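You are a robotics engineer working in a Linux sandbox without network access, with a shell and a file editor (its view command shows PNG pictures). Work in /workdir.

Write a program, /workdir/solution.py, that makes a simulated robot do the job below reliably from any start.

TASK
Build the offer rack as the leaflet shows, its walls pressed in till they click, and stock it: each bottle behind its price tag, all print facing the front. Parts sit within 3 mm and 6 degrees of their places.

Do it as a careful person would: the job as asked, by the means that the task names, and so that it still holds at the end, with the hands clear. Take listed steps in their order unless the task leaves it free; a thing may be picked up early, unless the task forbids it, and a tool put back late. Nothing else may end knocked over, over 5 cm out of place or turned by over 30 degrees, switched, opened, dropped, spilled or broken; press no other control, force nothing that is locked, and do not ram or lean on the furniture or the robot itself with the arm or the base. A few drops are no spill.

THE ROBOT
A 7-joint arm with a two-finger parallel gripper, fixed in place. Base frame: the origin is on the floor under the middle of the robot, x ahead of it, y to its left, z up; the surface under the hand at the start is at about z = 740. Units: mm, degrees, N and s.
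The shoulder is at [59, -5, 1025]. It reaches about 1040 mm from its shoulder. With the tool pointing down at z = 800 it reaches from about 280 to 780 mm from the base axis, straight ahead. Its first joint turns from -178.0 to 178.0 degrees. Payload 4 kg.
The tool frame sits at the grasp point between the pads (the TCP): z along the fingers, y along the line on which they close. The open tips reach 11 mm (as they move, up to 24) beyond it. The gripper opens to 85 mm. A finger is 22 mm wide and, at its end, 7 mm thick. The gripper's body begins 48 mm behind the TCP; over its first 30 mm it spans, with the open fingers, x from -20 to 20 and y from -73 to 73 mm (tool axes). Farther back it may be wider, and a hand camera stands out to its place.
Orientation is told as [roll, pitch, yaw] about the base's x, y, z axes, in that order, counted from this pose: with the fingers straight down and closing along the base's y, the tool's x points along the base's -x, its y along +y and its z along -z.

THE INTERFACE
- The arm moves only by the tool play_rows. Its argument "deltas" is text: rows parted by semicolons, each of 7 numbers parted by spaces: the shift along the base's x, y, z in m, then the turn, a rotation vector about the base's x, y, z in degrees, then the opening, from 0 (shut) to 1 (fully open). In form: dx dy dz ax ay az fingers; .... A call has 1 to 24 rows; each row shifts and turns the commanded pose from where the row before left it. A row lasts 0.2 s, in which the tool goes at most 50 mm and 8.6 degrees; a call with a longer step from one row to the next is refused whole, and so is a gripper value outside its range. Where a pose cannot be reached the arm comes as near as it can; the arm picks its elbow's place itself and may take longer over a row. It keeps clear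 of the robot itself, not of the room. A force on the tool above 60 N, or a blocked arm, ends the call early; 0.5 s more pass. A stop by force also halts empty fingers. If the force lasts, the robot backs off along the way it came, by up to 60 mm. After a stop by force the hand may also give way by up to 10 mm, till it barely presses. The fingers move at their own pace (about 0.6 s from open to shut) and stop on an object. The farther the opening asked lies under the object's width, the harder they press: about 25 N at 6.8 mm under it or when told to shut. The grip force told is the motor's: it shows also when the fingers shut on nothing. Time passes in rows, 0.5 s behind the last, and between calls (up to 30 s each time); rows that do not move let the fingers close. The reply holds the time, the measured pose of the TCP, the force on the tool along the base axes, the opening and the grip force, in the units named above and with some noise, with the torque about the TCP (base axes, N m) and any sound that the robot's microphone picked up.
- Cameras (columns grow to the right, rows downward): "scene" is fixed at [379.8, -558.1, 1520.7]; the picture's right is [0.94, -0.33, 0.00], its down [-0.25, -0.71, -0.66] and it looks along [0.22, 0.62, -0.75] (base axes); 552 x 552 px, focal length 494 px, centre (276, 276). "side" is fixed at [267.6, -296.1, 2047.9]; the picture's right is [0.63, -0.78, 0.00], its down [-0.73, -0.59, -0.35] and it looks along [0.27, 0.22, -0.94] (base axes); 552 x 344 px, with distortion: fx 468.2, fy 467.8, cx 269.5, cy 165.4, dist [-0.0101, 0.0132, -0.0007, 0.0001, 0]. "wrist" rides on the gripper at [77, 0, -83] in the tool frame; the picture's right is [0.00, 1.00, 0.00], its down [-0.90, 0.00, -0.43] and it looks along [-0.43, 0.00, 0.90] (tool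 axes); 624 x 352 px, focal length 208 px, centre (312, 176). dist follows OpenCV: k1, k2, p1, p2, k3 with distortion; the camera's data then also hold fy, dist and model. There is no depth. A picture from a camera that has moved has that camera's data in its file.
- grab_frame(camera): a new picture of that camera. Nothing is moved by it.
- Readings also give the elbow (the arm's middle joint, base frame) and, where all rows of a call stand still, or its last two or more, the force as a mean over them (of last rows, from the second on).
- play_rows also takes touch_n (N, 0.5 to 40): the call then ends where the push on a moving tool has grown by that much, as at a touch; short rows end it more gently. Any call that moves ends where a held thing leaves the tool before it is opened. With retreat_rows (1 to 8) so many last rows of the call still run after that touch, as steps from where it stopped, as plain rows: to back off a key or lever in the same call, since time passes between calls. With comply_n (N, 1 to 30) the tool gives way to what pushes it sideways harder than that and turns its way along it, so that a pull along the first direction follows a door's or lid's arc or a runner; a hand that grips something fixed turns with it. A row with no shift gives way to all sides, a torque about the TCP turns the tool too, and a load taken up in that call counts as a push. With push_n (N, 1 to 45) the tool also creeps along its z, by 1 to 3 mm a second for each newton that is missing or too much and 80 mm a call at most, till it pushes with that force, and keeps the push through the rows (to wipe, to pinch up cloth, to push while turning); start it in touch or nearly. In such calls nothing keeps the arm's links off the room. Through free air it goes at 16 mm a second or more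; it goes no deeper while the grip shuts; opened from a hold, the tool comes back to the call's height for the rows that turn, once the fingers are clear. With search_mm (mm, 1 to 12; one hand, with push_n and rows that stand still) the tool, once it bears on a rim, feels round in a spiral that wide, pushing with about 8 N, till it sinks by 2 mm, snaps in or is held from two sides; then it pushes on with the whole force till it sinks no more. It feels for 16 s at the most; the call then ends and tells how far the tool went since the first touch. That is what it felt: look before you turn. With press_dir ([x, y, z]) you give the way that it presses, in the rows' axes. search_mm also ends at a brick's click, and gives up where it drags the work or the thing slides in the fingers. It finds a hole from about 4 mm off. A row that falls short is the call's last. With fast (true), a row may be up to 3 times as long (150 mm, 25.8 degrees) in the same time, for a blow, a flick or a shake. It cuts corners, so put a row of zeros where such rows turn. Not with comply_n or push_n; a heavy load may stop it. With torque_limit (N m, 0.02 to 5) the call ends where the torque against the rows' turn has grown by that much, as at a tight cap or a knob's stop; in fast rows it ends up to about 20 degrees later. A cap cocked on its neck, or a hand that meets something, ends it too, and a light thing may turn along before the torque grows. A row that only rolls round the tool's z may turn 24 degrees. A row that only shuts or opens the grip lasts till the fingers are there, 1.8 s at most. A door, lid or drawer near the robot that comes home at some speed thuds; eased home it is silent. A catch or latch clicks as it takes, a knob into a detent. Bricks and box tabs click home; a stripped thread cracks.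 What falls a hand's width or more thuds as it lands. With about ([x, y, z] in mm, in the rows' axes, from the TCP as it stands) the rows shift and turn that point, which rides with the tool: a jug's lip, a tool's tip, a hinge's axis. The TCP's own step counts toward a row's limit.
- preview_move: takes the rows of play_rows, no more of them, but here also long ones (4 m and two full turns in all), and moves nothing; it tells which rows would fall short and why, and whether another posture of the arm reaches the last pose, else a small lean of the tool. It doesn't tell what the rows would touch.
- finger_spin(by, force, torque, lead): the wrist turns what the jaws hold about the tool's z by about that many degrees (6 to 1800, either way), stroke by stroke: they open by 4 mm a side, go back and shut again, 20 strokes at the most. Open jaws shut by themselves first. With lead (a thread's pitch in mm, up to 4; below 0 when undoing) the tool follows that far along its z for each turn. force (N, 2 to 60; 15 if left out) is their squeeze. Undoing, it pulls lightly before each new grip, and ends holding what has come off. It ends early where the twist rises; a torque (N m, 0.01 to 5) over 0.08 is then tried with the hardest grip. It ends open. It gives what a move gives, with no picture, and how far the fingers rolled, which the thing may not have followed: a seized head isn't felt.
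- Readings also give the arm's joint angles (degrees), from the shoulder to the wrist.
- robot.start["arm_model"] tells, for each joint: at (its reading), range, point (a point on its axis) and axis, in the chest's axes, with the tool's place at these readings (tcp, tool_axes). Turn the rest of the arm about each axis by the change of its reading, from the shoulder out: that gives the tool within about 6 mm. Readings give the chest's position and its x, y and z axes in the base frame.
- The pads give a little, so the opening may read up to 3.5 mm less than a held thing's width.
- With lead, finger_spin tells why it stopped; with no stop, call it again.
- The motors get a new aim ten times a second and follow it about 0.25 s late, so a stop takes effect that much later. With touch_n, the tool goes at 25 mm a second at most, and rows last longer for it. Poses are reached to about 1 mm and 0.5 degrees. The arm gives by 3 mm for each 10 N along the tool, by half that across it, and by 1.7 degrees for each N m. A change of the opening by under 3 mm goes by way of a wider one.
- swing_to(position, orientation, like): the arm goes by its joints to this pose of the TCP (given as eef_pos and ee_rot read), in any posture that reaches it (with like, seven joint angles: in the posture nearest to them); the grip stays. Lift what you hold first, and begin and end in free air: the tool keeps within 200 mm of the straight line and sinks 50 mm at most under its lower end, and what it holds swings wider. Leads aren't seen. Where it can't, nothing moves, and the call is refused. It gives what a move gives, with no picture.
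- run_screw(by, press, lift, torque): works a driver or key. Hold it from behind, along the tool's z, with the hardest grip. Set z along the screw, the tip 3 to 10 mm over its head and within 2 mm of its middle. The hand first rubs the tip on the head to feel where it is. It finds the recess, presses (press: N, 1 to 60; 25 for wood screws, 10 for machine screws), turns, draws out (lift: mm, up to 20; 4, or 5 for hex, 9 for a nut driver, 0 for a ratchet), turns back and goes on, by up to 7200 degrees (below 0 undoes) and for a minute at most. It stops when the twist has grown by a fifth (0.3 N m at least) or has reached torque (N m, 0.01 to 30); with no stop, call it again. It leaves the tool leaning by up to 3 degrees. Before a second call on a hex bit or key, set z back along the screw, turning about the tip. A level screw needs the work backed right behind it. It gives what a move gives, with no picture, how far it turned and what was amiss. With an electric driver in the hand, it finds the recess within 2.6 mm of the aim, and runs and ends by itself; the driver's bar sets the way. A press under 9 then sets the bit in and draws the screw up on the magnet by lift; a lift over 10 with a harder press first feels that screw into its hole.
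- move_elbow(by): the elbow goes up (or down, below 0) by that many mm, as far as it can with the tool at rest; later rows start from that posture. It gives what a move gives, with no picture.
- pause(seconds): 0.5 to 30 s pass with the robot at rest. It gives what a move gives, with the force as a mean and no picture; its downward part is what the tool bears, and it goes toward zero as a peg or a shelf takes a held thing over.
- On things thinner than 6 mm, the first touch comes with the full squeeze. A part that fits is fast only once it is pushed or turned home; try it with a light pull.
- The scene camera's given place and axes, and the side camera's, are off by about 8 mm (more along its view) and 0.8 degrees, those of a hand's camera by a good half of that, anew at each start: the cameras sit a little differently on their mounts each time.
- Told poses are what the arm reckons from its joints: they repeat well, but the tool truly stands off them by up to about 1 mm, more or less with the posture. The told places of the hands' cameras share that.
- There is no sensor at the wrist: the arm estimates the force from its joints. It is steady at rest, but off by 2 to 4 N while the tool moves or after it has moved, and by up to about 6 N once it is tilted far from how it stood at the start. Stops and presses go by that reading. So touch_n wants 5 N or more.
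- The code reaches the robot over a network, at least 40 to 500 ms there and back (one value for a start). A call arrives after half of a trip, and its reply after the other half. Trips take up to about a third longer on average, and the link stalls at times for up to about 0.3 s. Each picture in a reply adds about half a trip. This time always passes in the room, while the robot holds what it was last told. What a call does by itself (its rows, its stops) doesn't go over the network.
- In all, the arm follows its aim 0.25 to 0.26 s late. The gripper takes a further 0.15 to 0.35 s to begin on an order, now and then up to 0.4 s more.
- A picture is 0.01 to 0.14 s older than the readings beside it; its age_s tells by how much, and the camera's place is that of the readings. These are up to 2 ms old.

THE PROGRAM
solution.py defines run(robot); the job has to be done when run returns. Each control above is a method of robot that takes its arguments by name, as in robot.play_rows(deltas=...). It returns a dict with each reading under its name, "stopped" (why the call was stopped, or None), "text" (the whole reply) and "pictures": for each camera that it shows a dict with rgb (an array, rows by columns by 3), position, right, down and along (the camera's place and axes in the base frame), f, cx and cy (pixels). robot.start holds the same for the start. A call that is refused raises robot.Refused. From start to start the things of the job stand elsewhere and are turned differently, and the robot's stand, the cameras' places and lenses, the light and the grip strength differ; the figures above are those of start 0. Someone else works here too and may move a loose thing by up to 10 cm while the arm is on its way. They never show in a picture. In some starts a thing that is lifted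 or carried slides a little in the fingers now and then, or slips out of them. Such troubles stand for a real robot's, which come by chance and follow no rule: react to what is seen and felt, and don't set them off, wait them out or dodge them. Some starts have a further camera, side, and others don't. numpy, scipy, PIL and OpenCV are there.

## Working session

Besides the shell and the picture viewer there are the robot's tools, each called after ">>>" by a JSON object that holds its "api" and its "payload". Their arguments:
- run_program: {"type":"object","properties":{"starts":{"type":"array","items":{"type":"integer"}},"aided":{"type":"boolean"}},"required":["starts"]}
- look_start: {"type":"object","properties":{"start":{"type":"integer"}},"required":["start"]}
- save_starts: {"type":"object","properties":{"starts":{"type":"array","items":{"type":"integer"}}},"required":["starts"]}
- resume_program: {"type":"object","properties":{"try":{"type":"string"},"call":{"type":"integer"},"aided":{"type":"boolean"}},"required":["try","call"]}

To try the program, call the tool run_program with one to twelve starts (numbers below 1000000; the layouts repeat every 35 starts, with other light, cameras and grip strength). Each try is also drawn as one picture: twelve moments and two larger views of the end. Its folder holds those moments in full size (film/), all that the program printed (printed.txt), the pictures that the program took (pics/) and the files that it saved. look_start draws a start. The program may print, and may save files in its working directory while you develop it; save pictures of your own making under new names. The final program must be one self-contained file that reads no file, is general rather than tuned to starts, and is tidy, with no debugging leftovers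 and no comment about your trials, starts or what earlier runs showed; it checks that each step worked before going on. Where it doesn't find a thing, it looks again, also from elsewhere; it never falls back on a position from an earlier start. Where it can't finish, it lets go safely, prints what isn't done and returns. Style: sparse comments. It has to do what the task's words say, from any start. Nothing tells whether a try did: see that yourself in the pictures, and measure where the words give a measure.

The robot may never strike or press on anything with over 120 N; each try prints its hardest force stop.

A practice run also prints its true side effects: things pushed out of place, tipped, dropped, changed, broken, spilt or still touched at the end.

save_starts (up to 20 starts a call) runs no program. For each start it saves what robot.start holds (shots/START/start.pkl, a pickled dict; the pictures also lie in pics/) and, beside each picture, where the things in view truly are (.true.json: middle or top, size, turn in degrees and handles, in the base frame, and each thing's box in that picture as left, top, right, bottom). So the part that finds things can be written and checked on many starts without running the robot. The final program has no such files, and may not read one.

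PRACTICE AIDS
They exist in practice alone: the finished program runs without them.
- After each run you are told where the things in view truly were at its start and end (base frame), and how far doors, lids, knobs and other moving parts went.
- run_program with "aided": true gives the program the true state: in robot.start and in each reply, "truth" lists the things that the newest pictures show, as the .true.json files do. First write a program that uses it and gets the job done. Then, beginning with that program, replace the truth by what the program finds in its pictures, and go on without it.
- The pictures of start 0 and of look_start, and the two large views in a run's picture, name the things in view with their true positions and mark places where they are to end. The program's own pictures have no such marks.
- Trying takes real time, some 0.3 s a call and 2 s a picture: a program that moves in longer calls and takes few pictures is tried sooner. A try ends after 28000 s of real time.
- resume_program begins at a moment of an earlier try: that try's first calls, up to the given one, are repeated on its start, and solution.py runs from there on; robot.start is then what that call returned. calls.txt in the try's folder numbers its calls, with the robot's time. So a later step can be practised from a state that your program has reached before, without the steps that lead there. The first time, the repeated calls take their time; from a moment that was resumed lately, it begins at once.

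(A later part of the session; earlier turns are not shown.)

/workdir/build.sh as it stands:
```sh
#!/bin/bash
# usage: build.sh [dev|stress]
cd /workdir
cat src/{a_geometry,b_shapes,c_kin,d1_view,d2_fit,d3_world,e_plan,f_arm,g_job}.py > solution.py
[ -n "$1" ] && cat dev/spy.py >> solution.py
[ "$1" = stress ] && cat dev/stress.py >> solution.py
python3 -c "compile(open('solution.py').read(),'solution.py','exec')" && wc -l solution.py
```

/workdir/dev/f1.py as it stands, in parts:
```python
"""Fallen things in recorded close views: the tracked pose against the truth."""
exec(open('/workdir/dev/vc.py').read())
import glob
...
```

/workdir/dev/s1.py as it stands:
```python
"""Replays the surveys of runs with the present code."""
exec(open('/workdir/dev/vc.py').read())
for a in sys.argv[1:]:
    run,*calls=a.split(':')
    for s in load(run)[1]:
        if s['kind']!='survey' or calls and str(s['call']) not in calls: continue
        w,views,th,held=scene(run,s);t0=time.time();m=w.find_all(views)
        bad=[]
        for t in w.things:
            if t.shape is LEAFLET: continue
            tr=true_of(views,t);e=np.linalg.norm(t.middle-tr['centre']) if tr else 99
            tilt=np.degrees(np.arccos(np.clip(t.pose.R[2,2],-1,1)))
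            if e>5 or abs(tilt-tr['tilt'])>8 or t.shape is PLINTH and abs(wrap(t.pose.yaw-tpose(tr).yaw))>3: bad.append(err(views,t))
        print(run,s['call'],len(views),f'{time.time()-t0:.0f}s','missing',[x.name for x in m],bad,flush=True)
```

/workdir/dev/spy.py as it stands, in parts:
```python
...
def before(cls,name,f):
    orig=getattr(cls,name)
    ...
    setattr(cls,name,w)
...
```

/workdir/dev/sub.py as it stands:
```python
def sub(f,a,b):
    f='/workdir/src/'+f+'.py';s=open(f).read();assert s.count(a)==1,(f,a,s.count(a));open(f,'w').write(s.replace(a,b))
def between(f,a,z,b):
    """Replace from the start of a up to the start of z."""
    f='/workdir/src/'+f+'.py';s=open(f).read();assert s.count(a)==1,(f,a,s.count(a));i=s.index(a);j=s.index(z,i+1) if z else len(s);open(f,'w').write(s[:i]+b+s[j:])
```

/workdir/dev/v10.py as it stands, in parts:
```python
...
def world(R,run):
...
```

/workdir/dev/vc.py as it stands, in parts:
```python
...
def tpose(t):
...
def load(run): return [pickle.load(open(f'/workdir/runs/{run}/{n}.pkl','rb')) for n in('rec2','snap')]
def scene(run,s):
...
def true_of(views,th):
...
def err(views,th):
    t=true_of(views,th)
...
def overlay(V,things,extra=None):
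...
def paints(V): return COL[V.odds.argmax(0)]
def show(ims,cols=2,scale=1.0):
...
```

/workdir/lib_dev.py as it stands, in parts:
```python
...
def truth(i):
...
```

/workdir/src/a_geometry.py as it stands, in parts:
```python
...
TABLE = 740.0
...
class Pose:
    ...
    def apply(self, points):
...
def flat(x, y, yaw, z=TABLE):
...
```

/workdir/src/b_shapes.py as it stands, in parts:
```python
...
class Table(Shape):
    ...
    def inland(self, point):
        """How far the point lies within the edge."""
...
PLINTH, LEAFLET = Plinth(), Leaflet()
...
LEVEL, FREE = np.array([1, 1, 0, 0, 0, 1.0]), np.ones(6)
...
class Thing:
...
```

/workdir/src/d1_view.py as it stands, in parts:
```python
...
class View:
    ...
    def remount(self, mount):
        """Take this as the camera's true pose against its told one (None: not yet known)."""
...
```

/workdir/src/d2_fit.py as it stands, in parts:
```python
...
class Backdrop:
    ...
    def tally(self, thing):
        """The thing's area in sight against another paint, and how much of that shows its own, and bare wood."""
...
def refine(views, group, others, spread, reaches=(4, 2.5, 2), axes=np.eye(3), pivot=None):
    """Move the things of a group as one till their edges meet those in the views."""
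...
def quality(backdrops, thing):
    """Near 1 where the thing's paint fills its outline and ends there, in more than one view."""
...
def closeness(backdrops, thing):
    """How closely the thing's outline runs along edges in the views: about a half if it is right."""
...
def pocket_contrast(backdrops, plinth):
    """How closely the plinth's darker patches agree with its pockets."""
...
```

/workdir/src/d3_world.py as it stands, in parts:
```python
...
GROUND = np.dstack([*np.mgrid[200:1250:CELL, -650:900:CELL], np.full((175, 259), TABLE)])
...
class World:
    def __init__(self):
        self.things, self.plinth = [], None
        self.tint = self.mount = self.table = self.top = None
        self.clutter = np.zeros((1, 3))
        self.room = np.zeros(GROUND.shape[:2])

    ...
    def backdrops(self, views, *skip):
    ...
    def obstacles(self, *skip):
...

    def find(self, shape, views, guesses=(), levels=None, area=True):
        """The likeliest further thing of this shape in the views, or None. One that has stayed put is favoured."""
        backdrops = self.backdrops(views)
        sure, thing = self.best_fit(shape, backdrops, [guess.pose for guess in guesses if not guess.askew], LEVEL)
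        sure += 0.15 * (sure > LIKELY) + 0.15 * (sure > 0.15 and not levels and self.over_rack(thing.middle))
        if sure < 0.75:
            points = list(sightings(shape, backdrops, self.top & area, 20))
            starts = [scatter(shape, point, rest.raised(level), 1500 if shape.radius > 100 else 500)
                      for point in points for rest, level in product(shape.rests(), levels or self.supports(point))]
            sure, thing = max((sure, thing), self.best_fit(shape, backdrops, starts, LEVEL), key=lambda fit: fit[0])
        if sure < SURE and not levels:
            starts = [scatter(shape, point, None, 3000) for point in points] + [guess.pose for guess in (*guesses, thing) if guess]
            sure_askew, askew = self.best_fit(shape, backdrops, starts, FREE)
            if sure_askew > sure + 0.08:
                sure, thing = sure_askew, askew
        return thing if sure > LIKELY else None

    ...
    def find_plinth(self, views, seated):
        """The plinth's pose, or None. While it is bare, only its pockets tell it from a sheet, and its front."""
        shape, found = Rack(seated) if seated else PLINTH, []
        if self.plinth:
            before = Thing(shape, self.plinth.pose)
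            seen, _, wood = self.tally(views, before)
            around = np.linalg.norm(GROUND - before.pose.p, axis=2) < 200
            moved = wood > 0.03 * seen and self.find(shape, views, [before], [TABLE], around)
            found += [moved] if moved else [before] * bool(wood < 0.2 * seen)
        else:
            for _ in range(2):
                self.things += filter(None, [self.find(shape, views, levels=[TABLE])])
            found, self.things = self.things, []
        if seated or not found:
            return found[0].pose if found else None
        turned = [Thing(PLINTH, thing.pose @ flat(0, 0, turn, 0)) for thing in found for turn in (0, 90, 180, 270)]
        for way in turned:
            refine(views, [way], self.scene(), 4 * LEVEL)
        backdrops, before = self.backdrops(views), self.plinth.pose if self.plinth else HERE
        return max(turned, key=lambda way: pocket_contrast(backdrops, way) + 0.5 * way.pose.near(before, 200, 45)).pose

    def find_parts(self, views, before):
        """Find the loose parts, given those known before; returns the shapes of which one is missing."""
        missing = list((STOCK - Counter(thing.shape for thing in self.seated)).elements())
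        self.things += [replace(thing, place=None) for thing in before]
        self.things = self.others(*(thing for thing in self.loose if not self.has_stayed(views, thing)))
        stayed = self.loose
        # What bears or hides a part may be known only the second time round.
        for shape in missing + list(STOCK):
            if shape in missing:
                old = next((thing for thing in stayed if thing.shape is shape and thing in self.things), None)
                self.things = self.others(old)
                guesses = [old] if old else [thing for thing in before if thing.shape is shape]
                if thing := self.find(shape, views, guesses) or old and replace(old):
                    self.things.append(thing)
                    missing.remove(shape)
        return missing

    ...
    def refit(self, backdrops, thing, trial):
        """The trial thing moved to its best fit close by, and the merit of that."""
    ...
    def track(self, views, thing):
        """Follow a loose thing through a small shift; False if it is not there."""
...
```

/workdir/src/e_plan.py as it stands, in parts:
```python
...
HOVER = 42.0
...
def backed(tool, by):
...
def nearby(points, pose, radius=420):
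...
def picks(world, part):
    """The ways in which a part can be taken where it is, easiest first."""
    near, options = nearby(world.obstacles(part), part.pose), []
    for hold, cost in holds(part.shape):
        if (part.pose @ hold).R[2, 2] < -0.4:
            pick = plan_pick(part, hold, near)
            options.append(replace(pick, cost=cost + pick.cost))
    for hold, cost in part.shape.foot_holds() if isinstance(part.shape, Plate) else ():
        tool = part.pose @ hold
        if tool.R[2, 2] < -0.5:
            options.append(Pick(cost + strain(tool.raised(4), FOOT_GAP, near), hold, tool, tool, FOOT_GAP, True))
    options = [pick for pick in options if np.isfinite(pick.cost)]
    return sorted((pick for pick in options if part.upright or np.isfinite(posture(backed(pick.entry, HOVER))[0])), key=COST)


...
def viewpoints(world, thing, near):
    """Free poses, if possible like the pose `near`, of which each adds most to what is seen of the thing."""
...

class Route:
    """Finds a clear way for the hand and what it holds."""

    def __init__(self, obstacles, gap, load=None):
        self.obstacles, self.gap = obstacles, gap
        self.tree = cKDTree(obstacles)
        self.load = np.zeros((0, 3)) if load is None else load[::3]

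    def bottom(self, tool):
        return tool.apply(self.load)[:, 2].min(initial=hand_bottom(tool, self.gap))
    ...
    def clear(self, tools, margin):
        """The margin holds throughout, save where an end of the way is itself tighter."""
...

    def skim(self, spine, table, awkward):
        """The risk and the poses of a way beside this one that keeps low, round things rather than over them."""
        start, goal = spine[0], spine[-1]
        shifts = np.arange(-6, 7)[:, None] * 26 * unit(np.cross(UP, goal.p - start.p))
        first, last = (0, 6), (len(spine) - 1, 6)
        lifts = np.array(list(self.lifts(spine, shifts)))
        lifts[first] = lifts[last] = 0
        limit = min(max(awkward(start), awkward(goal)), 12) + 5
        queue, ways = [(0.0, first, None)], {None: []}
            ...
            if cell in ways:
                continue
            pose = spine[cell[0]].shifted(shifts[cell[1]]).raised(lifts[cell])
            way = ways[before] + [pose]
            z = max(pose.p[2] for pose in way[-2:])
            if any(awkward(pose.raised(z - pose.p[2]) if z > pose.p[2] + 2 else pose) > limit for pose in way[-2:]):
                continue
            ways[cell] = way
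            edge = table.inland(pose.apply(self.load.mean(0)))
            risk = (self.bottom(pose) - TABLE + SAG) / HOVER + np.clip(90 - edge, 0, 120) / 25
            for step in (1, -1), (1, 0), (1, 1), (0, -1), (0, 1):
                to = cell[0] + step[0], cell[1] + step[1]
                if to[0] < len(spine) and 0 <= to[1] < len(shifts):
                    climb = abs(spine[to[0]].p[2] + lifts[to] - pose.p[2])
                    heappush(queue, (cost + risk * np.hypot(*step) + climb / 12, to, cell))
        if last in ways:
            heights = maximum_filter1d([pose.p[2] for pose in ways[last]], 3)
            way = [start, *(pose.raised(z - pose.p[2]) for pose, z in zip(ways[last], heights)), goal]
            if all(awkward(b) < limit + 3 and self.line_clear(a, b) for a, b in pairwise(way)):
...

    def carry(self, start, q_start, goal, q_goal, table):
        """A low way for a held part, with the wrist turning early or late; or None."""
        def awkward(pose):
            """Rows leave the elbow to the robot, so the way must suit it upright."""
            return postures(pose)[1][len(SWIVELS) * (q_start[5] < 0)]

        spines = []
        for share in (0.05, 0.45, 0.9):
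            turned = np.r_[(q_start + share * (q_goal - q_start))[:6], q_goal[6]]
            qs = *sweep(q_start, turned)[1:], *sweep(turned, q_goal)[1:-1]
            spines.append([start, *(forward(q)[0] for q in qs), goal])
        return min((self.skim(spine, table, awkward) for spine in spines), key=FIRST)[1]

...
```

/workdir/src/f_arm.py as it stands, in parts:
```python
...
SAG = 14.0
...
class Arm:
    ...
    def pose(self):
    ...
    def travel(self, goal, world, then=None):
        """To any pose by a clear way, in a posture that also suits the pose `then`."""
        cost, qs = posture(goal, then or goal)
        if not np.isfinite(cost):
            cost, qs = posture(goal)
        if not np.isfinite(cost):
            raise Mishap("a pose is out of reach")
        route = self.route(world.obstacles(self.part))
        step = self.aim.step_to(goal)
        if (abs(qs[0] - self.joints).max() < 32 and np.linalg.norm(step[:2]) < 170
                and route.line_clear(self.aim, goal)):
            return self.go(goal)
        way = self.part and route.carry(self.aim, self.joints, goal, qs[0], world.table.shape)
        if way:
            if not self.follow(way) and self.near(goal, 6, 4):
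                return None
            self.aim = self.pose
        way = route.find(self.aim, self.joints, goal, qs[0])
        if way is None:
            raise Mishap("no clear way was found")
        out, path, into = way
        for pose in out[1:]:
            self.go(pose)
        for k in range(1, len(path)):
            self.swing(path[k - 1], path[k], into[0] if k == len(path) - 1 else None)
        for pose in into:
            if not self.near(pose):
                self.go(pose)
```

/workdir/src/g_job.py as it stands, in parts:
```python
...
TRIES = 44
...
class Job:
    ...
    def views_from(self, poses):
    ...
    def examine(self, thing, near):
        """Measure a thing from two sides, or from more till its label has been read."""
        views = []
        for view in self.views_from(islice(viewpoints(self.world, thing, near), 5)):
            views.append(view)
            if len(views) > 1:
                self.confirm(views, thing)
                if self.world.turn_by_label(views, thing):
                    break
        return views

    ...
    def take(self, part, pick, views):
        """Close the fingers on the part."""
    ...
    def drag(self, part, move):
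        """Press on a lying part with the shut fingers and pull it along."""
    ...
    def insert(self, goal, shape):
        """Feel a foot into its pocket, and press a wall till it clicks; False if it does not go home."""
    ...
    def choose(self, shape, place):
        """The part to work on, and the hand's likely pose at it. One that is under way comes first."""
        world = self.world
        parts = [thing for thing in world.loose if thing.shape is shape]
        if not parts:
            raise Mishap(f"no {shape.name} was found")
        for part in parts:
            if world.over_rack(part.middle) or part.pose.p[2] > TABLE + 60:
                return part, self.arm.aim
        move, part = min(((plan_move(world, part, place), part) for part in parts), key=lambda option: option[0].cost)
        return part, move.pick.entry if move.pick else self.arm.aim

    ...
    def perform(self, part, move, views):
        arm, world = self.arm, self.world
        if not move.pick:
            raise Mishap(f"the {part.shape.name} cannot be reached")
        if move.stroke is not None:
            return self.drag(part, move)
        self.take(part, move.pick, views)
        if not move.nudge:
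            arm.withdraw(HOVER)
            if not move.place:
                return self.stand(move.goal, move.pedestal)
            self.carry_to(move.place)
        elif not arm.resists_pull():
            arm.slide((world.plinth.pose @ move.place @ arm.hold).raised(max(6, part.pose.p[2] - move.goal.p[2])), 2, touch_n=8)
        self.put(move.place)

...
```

```bash
cd /workdir && cat > /tmp/t1.py <<'E'
exec(open('/workdir/dev/vc.py').read())
for s in load('016_start120')[1]:
    if s['call']==199 and s['kind']=='confirm':
        for k in range(4):
            w,V,th,held=scene('016_start120',s)
            b=w.backdrops(V,th)
            print(len(V),[x.tally(th)/th.shape.area for x in b],quality(b,th),closeness(b,th))
            m,f=w.refit(b,th,replace(th));print(m,err(V,f),quality(b,f),b[-1].tally(f)/th.shape.area)
            print(w.track(V,th),err(V,th))
        show([overlay(v,[th]) for v in V]+[paints(v) for v in V],len(V))
E
python3 /tmp/t1.py
```

```text
3 [array([0.35, 0.32, 0.  ]), array([0.24, 0.23, 0.  ]), array([0.37, 0.02, 0.34])] 0.4346825166150875 0.3211320290979399
0.7556016047554244 divider e[-0.9, 0.8, 0.6] yaw -0.2 tilt 95/95 0.4344662954277754 [0.37 0.02 0.34]
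False divider e[-0.9, 0.8, 0.6] yaw -0.2 tilt 95/95
3 [array([0.35, 0.32, 0.  ]), array([0.24, 0.23, 0.  ]), array([0.37, 0.02, 0.34])] 0.4346825166150875 0.3211320290979399
0.7560503583847862 divider e[-0.9, 0.8, 0.6] yaw -0.2 tilt 95/95 0.43399153608916274 [0.37 0.02 0.34]
False divider e[-0.9, 0.8, 0.6] yaw -0.2 tilt 95/95
3 [array([0.35, 0.32, 0.  ]), array([0.24, 0.23, 0.  ]), array([0.37, 0.02, 0.34])] 0.4346825166150875 0.3211320290979399
0.7557668408000822 divider e[-0.9, 0.8, 0.6] yaw -0.2 tilt 95/95 0.4341556756125067 [0.37 0.02 0.34]
False divider e[-0.9, 0.8, 0.6] yaw -0.2 tilt 95/95
3 [array([0.35, 0.32, 0.  ]), array([0.24, 0.23, 0.  ]), array([0.37, 0.02, 0.34])] 0.4346825166150875 0.3211320290979399
0.7541346753731244 divider e[-0.9, 0.8, 0.6] yaw -0.3 tilt 95/95 0.4339348590491251 [0.37 0.02 0.34]
False divider e[-0.9, 0.8, 0.6] yaw -0.2 tilt 95/95
```

View /tmp/a.png

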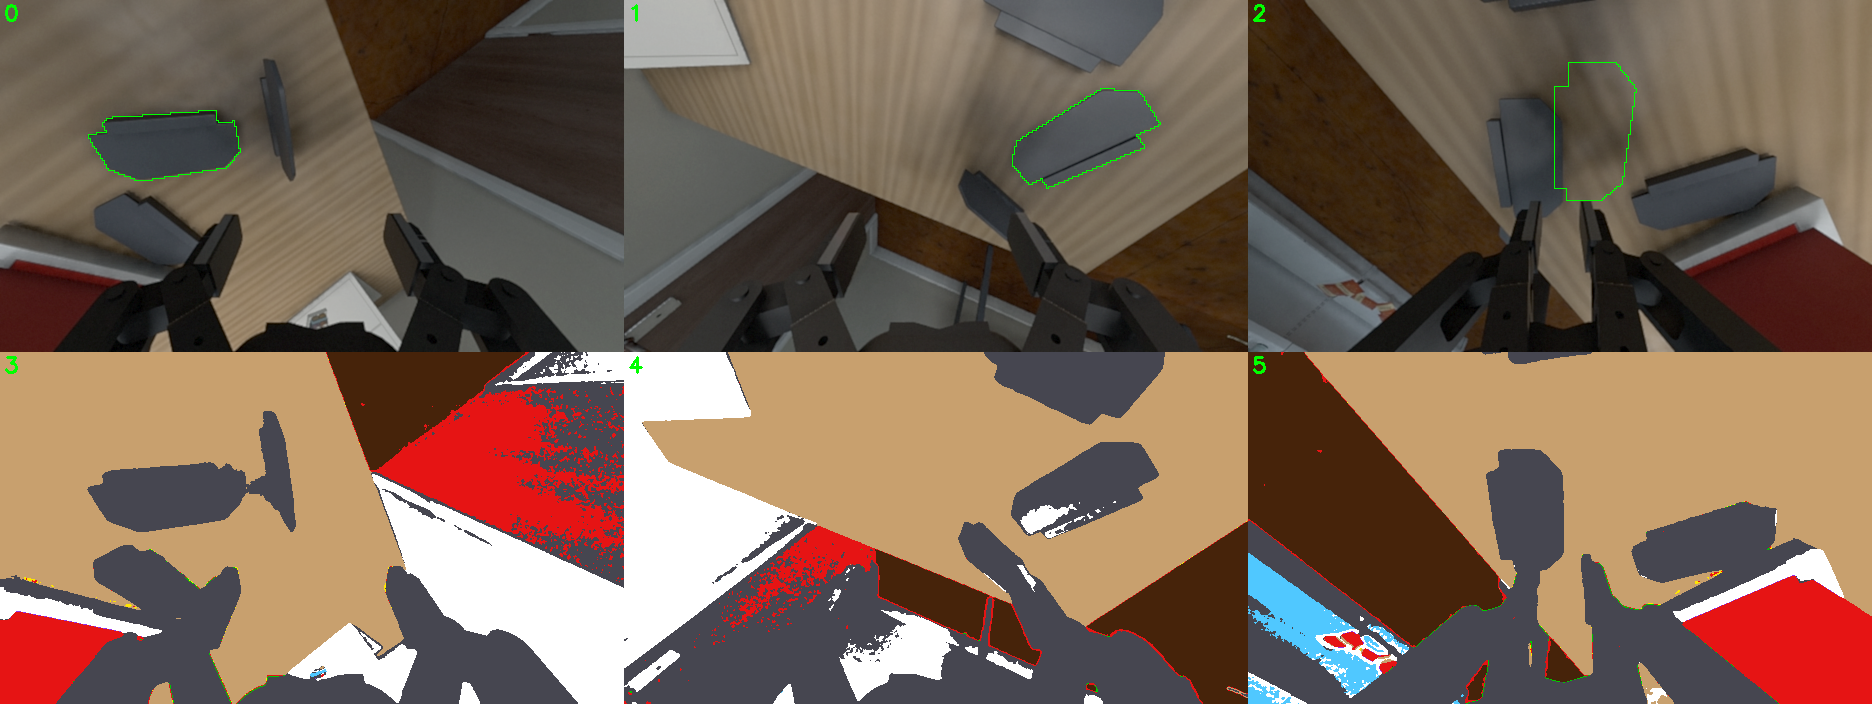

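```bash
cd /workdir && export OMP_NUM_THREADS=1 && (timeout 570 python3 dev/s1.py 018_start141 018_start144 > /tmp/s1a.txt 2>&1 & timeout 570 python3 dev/s1.py 018_start143 018_start162 > /tmp/s1b.txt 2>&1; wait; cat /tmp/s1a.txt /tmp/s1b.txt)
```

```text
018_start141 13 6 11s missing [] []
018_start141 21 10 5s missing [] []
018_start141 87 6 4s missing [] []
018_start141 236 6 3s missing [] []
018_start141 265 6 3s missing [] []
018_start141 295 6 3s missing [] []
018_start141 319 7 4s missing [] []
018_start141 358 6 5s missing [] []
018_start141 395 6 3s missing [] []
018_start141 574 6 4s missing [] []
018_start141 605 6 3s missing [] []
018_start144 13 6 11s missing [] []
018_start144 21 10 5s missing [] []
018_start144 52 6 7s missing [] []
018_start144 171 6 4s missing [] []
018_start144 202 6 3s missing [] []
018_start144 299 6 3s missing [] []
018_start144 457 6 3s missing [] []
018_start143 13 6 11s missing [] []
018_start143 21 10 8s missing [] []
018_start143 63 6 4s missing [] []
018_start143 275 6 4s missing [] []
018_start143 306 6 3s missing [] []
018_start143 492 7 3s missing [] []
018_start162 13 6 10s missing [] ['plinth e[-1.4, -0.3, 0.0] yaw 179.8 tilt 0/0']
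018_start162 21 10 6s missing [] []
018_start162 81 6 3s missing [] []
018_start162 189 6 3s missing [] []
018_start162 360 6 2s missing [] []
```

```bash
cd /workdir && grep -A3 '# found' runs/018_start162/log.txt | head -12 && cat > /tmp/t2.py <<'E'
exec(open('/workdir/dev/vc.py').read())
import glob
for run in sorted(os.path.basename(r) for a in sys.argv[1:] for r in glob.glob(f'/workdir/runs/{a}*')):
    SN=[s for s in load(run)[1] if s['kind']=='survey']
    s=next(s for s in SN if s['mount'] is not None and len(s['views'])>=8)
    w,V,th,held=scene(run,s)
    tr=tpose(true_of(V,w.plinth))
    out=[]
    for views in (V[:6],V):
        w.things=[]
        turned=[Thing(PLINTH,tr@flat(0,0,t,0)) for t in (0,90,180,270)]
        if len(views)==6:
            for v in V: v.remount(None)
        else:
            for v in V: v.remount(w.mount)
        for way in turned: refine(views,[way],w.scene(),4*LEVEL)
        b=w.backdrops(views)
        out.append(np.round([pocket_contrast(b,way) for way in turned],2).tolist())
    print(run,len(V),out,flush=True)
E
export OMP_NUM_THREADS=1; (python3 /tmp/t2.py 018 017 > /tmp/a.txt 2>&1 & python3 /tmp/t2.py 016 015 >/tmp/b.txt 2>&1; wait; cat /tmp/a.txt /tmp/b.txt)
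```

```text
# found 6 missing [] 
#   plinth at [560, 197, 751] e[-1.4, -0.3, 0.0] yaw 179.8 tilt 0/0 
#   leaflet unseen 
#   header board at [740, 389, 834] e[-0.3, -0.9, 0.0] yaw -0.2 tilt 0/0 
--
# found 10 missing [] 
#   plinth at [560, 196, 751] e[-1.1, -0.5, 0.0] yaw -0.2 tilt 0/0 
#   leaflet [2.0, -0.0, -0.0] 
#   leaflet [37.0, -602.0, -0.0] 
--
# found 6 missing [] 
#   plinth at [559, 197, 751] e[-1.6, -0.4, 0.0] yaw -0.0 tilt 0/0 
017_start121 10 [[2.44, 0.31, 1.55, 0.53], [6.9, 1.42, 3.89, 2.34]]
017_start126 10 [[1.6, 0.42, 0.74, 0.5], [6.39, 0.45, 3.33, 1.28]]
017_start127 10 [[0.79, 0.07, 0.43, 0.29], [6.03, 0.07, 3.35, 1.34]]
017_start128 10 [[2.63, -0.02, 1.07, 0.21], [7.14, 1.17, 3.39, 0.18]]
017_start129 10 [[1.42, 0.31, 0.92, 0.17], [7.29, 0.38, 3.68, 1.35]]
017_start130 10 [[2.24, 0.23, 1.51, -0.07], [6.86, 1.45, 4.1, 0.36]]
017_start131 10 [[2.65, 0.42, 1.37, 0.86], [7.67, 1.9, 4.11, 3.01]]
017_start132 10 [[1.2, 0.36, 0.88, 0.24], [5.29, -0.06, 2.84, -0.45]]
017_start134 10 [[3.23, 0.14, 1.74, 0.74], [7.05, 0.32, 3.61, 1.51]]
017_start135 10 [[2.77, 0.82, 2.02, 0.34], [6.98, 0.31, 3.54, 1.69]]
018_start140 10 [[2.3, 0.61, 1.46, 0.92], [5.98, -0.24, 3.6, -0.21]]
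018_start141 10 [[1.94, 0.26, 1.07, 0.18], [6.81, 0.29, 3.39, 1.27]]
018_start142 10 [[3.06, 0.18, 1.57, 0.7], [7.24, -0.45, 3.44, -0.27]]
018_start143 10 [[1.82, 0.86, 1.06, 0.47], [6.61, 1.69, 3.34, 0.35]]
018_start144 10 [[2.02, 0.12, 1.48, 0.2], [7.4, -0.46, 3.74, -0.39]]
018_start162 10 [[1.08, 0.21, 1.19, 0.19], [6.69, 0.01, 3.65, 1.4]]
018_start163 10 [[2.62, 0.23, 1.08, -0.02], [6.72, -0.36, 3.23, -0.37]]
018_start167 10 [[1.75, 0.3, 0.86, 0.13], [5.76, 1.13, 2.99, -0.05]]
015_start107 12 [[2.99, 0.49, 1.35, 0.12], [5.77, 1.17, 2.79, 0.33]]
015_start108 10 [[2.97, 0.29, 1.72, 0.63], [7.21, 0.27, 3.75, 1.38]]
015_start109 10 [[2.16, 0.09, 1.56, 0.62], [7.65, 0.26, 3.75, 1.67]]
015_start110 10 [[2.36, 0.07, 1.15, 0.11], [6.02, -0.44, 2.98, -0.28]]
015_start111 10 [[2.06, -0.02, 1.09, 0.39], [8.03, 0.34, 4.04, -0.45]]
015_start112 10 [[2.72, 0.49, 1.34, 0.17], [7.06, 0.21, 3.77, 1.64]]
015_start113 10 [[1.27, 0.04, 0.58, 0.23], [5.74, 0.44, 3.0, 1.24]]
015_start114 10 [[1.78, 0.81, 1.05, 0.34], [7.31, -0.14, 3.77, -0.31]]
016_start115 10 [[2.43, -0.01, 1.62, -0.02], [7.14, -0.54, 3.75, -0.23]]
016_start116 10 [[2.01, 0.43, 1.08, 0.8], [6.2, 0.11, 3.44, 1.2]]
016_start117 10 [[3.01, 0.25, 1.55, 0.27], [6.72, 0.67, 3.85, 1.51]]
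016_start118 10 [[1.73, 0.03, 1.16, 0.07], [6.53, 0.31, 3.7, 1.44]]
016_start119 10 [[2.03, 0.82, 1.15, 0.26], [7.13, 1.54, 3.63, 0.08]]
016_start120 10 [[3.3, 0.47, 1.85, 0.4], [7.49, 0.48, 3.91, 1.4]]
Traceback (most recent call last):
  File "/tmp/t2.py", line 5, in <module>
    s=next(s for s in SN if s['mount'] is not None and len(s['views'])>=8)
StopIteration
```

```bash
cd /workdir && cat > /tmp/e.py <<'E'
exec(open('/workdir/dev/sub.py').read())
sub('e_plan','''    def skim(self, spine, table, awkward):''','''    def skim(self, spine, danger, awkward):''')
sub('e_plan','''            edge = table.inland(pose.apply(self.load.mean(0)))
            risk = (self.bottom(pose) - TABLE + SAG) / HOVER + np.clip(90 - edge, 0, 120) / 25
''','''            risk = danger(pose.apply(self.load.mean(0)), self.bottom(pose) - TABLE + SAG)
''')
sub('e_plan','''    def carry(self, start, q_start, goal, q_goal, table):''','''    def carry(self, start, q_start, goal, q_goal, danger):''')
sub('e_plan','''self.skim(spine, table, awkward)''','''self.skim(spine, danger, awkward)''')
sub('e_plan','''class Route:
''','''def fall_danger(table, shape, point, height):
    """How bad it would be to lose a part here: the higher, the farther it goes, and maybe off the table."""
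    spread = 55 + 0.1 * height if isinstance(shape, Bottle) else 18 + 0.2 * height
    return height / HOVER + 25 * np.exp(min(-table.shape.inland(point) / spread, 0.7))


class Route:
''')
sub('f_arm','''route.carry(self.aim, self.joints, goal, qs[0], world.table.shape)''','''route.carry(self.aim, self.joints, goal, qs[0], partial(fall_danger, world.table, self.part.shape))''')
sub('e_plan','''    """The ways in which a part can be taken where it is, easiest first."""
    near, options = nearby(world.obstacles(part), part.pose), []
''','''    """The ways in which a part can be taken where it is, easiest first. One that has just failed counts as hard."""
    near, options = nearby(world.obstacles(part), part.pose), []

    def failures(pick):
        return sum(backed(pick.entry, 25).near(backed(tool, 25), 15, 360) for tool in world.fumbles)

''')
sub('e_plan','''    options = [pick for pick in options if np.isfinite(pick.cost)]
    return sorted(''','''    options = [replace(pick, cost=pick.cost + 9 * failures(pick)) for pick in options if np.isfinite(pick.cost)]
    return sorted(''')
sub('d3_world','''        self.things, self.plinth = [], None
''','''        self.things, self.fumbles, self.plinth = [], [], None
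''')
sub('g_job','''        if move.stroke is not None:
            return self.drag(part, move)
        self.take(part, move.pick, views)
''','''        if move.stroke is not None:
            world.fumbles.clear()
            return self.drag(part, move)
        world.fumbles.append(move.pick.entry)
        self.take(part, move.pick, views)
        world.fumbles.clear()
''')
sub('g_job','''        if not parts:
            raise''','''        if not parts:
            self.tries[shape, place] += TRIES // 5
            raise''')
sub('g_job','''        """Measure a thing from two sides, or from more till its label has been read."""
        views = []
        for view in self.views_from(islice(viewpoints(self.world, thing, near), 5)):
            views.append(view)
            if len(views) > 1:
''','''        """Measure a thing from two sides, a fallen one from three, and from more till a label has been read."""
        views = []
        for view in self.views_from(islice(viewpoints(self.world, thing, near), 5)):
            views.append(view)
            if len(views) > 2 - thing.upright:
''')
E
python3 /tmp/e.py && python3 - <<'E'
import sys; sys.path.insert(0,'/workdir')
import lib_dev,numpy as np
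D=[]
for i in range(35):
    T=lib_dev.truth(i);p=next(t for t in T if t['name']=='rack plinth')['centre']
    D.append(max(np.hypot(t['centre'][0]-p[0],t['centre'][1]-p[1]) for t in T if any(k in t['name'] for k in('header','fence','divider','tag','bottle')) and t['centre'][1]>-300))
print(np.round(D))
print({t['name'] for t in T})
E
```

```text
[347. 360. 337. 338. 340. 337. 331. 360. 367. 341. 337. 327. 346. 346.
 331. 344. 386. 328. 330. 351. 380. 309. 323. 354. 335. 324. 408. 310.
 292. 353. 364. 321. 338. 346. 333.]
{'short post', 'rack plinth', 'blue front fence', 'brown price tag', 'red header board', 'small iron bottle', 'grey divider', 'small lutein bottle', 'long post', 'purple price tag'}
```

```bash
cd /workdir && cat > /tmp/e.py <<'E'
exec(open('/workdir/dev/sub.py').read())
sub('d3_world','''    def find(self, shape, views, guesses=(), levels=None, area=True):''','''    def around_plinth(self, radius):
        return np.linalg.norm(GROUND - self.plinth.pose.p, axis=2) < radius

    def find(self, shape, views, guesses=(), levels=None, area=True):''')
sub('d3_world','''            around = np.linalg.norm(GROUND - before.pose.p, axis=2) < 200
            moved = wood > 0.03 * seen and self.find(shape, views, [before], [TABLE], around)
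''','''            moved = wood > 0.03 * seen and self.find(shape, views, [before], [TABLE], self.around_plinth(200))
''')
sub('d3_world','''self.find(shape, views, guesses) or old''','''self.find(shape, views, guesses, area=self.around_plinth(580)) or old''')
E
python3 /tmp/e.py; export OMP_NUM_THREADS=1; (timeout 570 python3 dev/fake.py $(seq 0 2 22) > /tmp/a.txt 2>&1 & timeout 570 python3 dev/fake.py $(seq 1 2 23) >/tmp/b.txt 2>&1; wait; cat /tmp/a.txt /tmp/b.txt | cut -c1-250)
```

```text
The rack is built and stocked.
0 seated 11 t 833 pics 78 bad 0 cpu 31 []
The rack is built and stocked.
2 seated 11 t 759 pics 78 bad 0 cpu 35 ['header pick 5', 'lutein pick 5']
The rack is built and stocked.
4 seated 11 t 783 pics 78 bad 0 cpu 31 []
The rack is built and stocked.
6 seated 11 t 852 pics 81 bad 0 cpu 34 ['front  pick 5', 'stand lutein']
The rack is built and stocked.
8 seated 11 t 738 pics 78 bad 0 cpu 29 []
The rack is built and stocked.
10 seated 11 t 839 pics 78 bad 0 cpu 33 []
The rack is built and stocked.
12 seated 11 t 773 pics 78 bad 0 cpu 29 ['lutein pick 6']
The rack is built and stocked.
14 seated 11 t 742 pics 78 bad 0 cpu 29 ['iron p pick 6']
The rack is built and stocked.
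16 seated 11 t 758 pics 78 bad 0 cpu 19 []
The rack is built and stocked.
18 seated 11 t 762 pics 78 bad 0 cpu 28 []
The rack is built and stocked.
20 seated 11 t 740 pics 78 bad 0 cpu 22 []
The rack is built and stocked.
22 seated 11 t 758 pics 78 bad 0 cpu 27 []
The rack is built and stocked.
1 seated 11 t 829 pics 78 bad 0 cpu 29 ['header pick 7']
The rack is built and stocked.
3 seated 11 t 722 pics 78 bad 0 cpu 30 []
The rack is built and stocked.
5 seated 11 t 806 pics 78 bad 0 cpu 27 []
The rack is built and stocked.
7 seated 11 t 854 pics 80 bad 1 cpu 65 []
The rack is built and stocked.
9 seated 11 t 680 pics 78 bad 0 cpu 29 []
The rack is built and stocked.
11 seated 11 t 741 pics 78 bad 0 cpu 28 []
The rack is built and stocked.
13 seated 11 t 790 pics 78 bad 0 cpu 28 []
The rack is built and stocked.
15 seated 11 t 828 pics 81 bad 0 cpu 32 ['header pick 9', 'lutein pick 4', 'stand lutein']
The rack is built and stocked.
17 seated 11 t 753 pics 78 bad 0 cpu 28 ['lutein pick 10']
The rack is built and stocked.
19 seated 11 t 875 pics 80 bad 0 cpu 38 []
The rack is built and stocked.
21 seated 11 t 798 pics 78 bad 0 cpu 43 ['divide pick 4']
The rack is built and stocked.
23 seated 11 t 852 pics 78 bad 0 cpu 30 []
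```

```bash
cd /workdir && ./build.sh stress
```

```text
2486 solution.py
```

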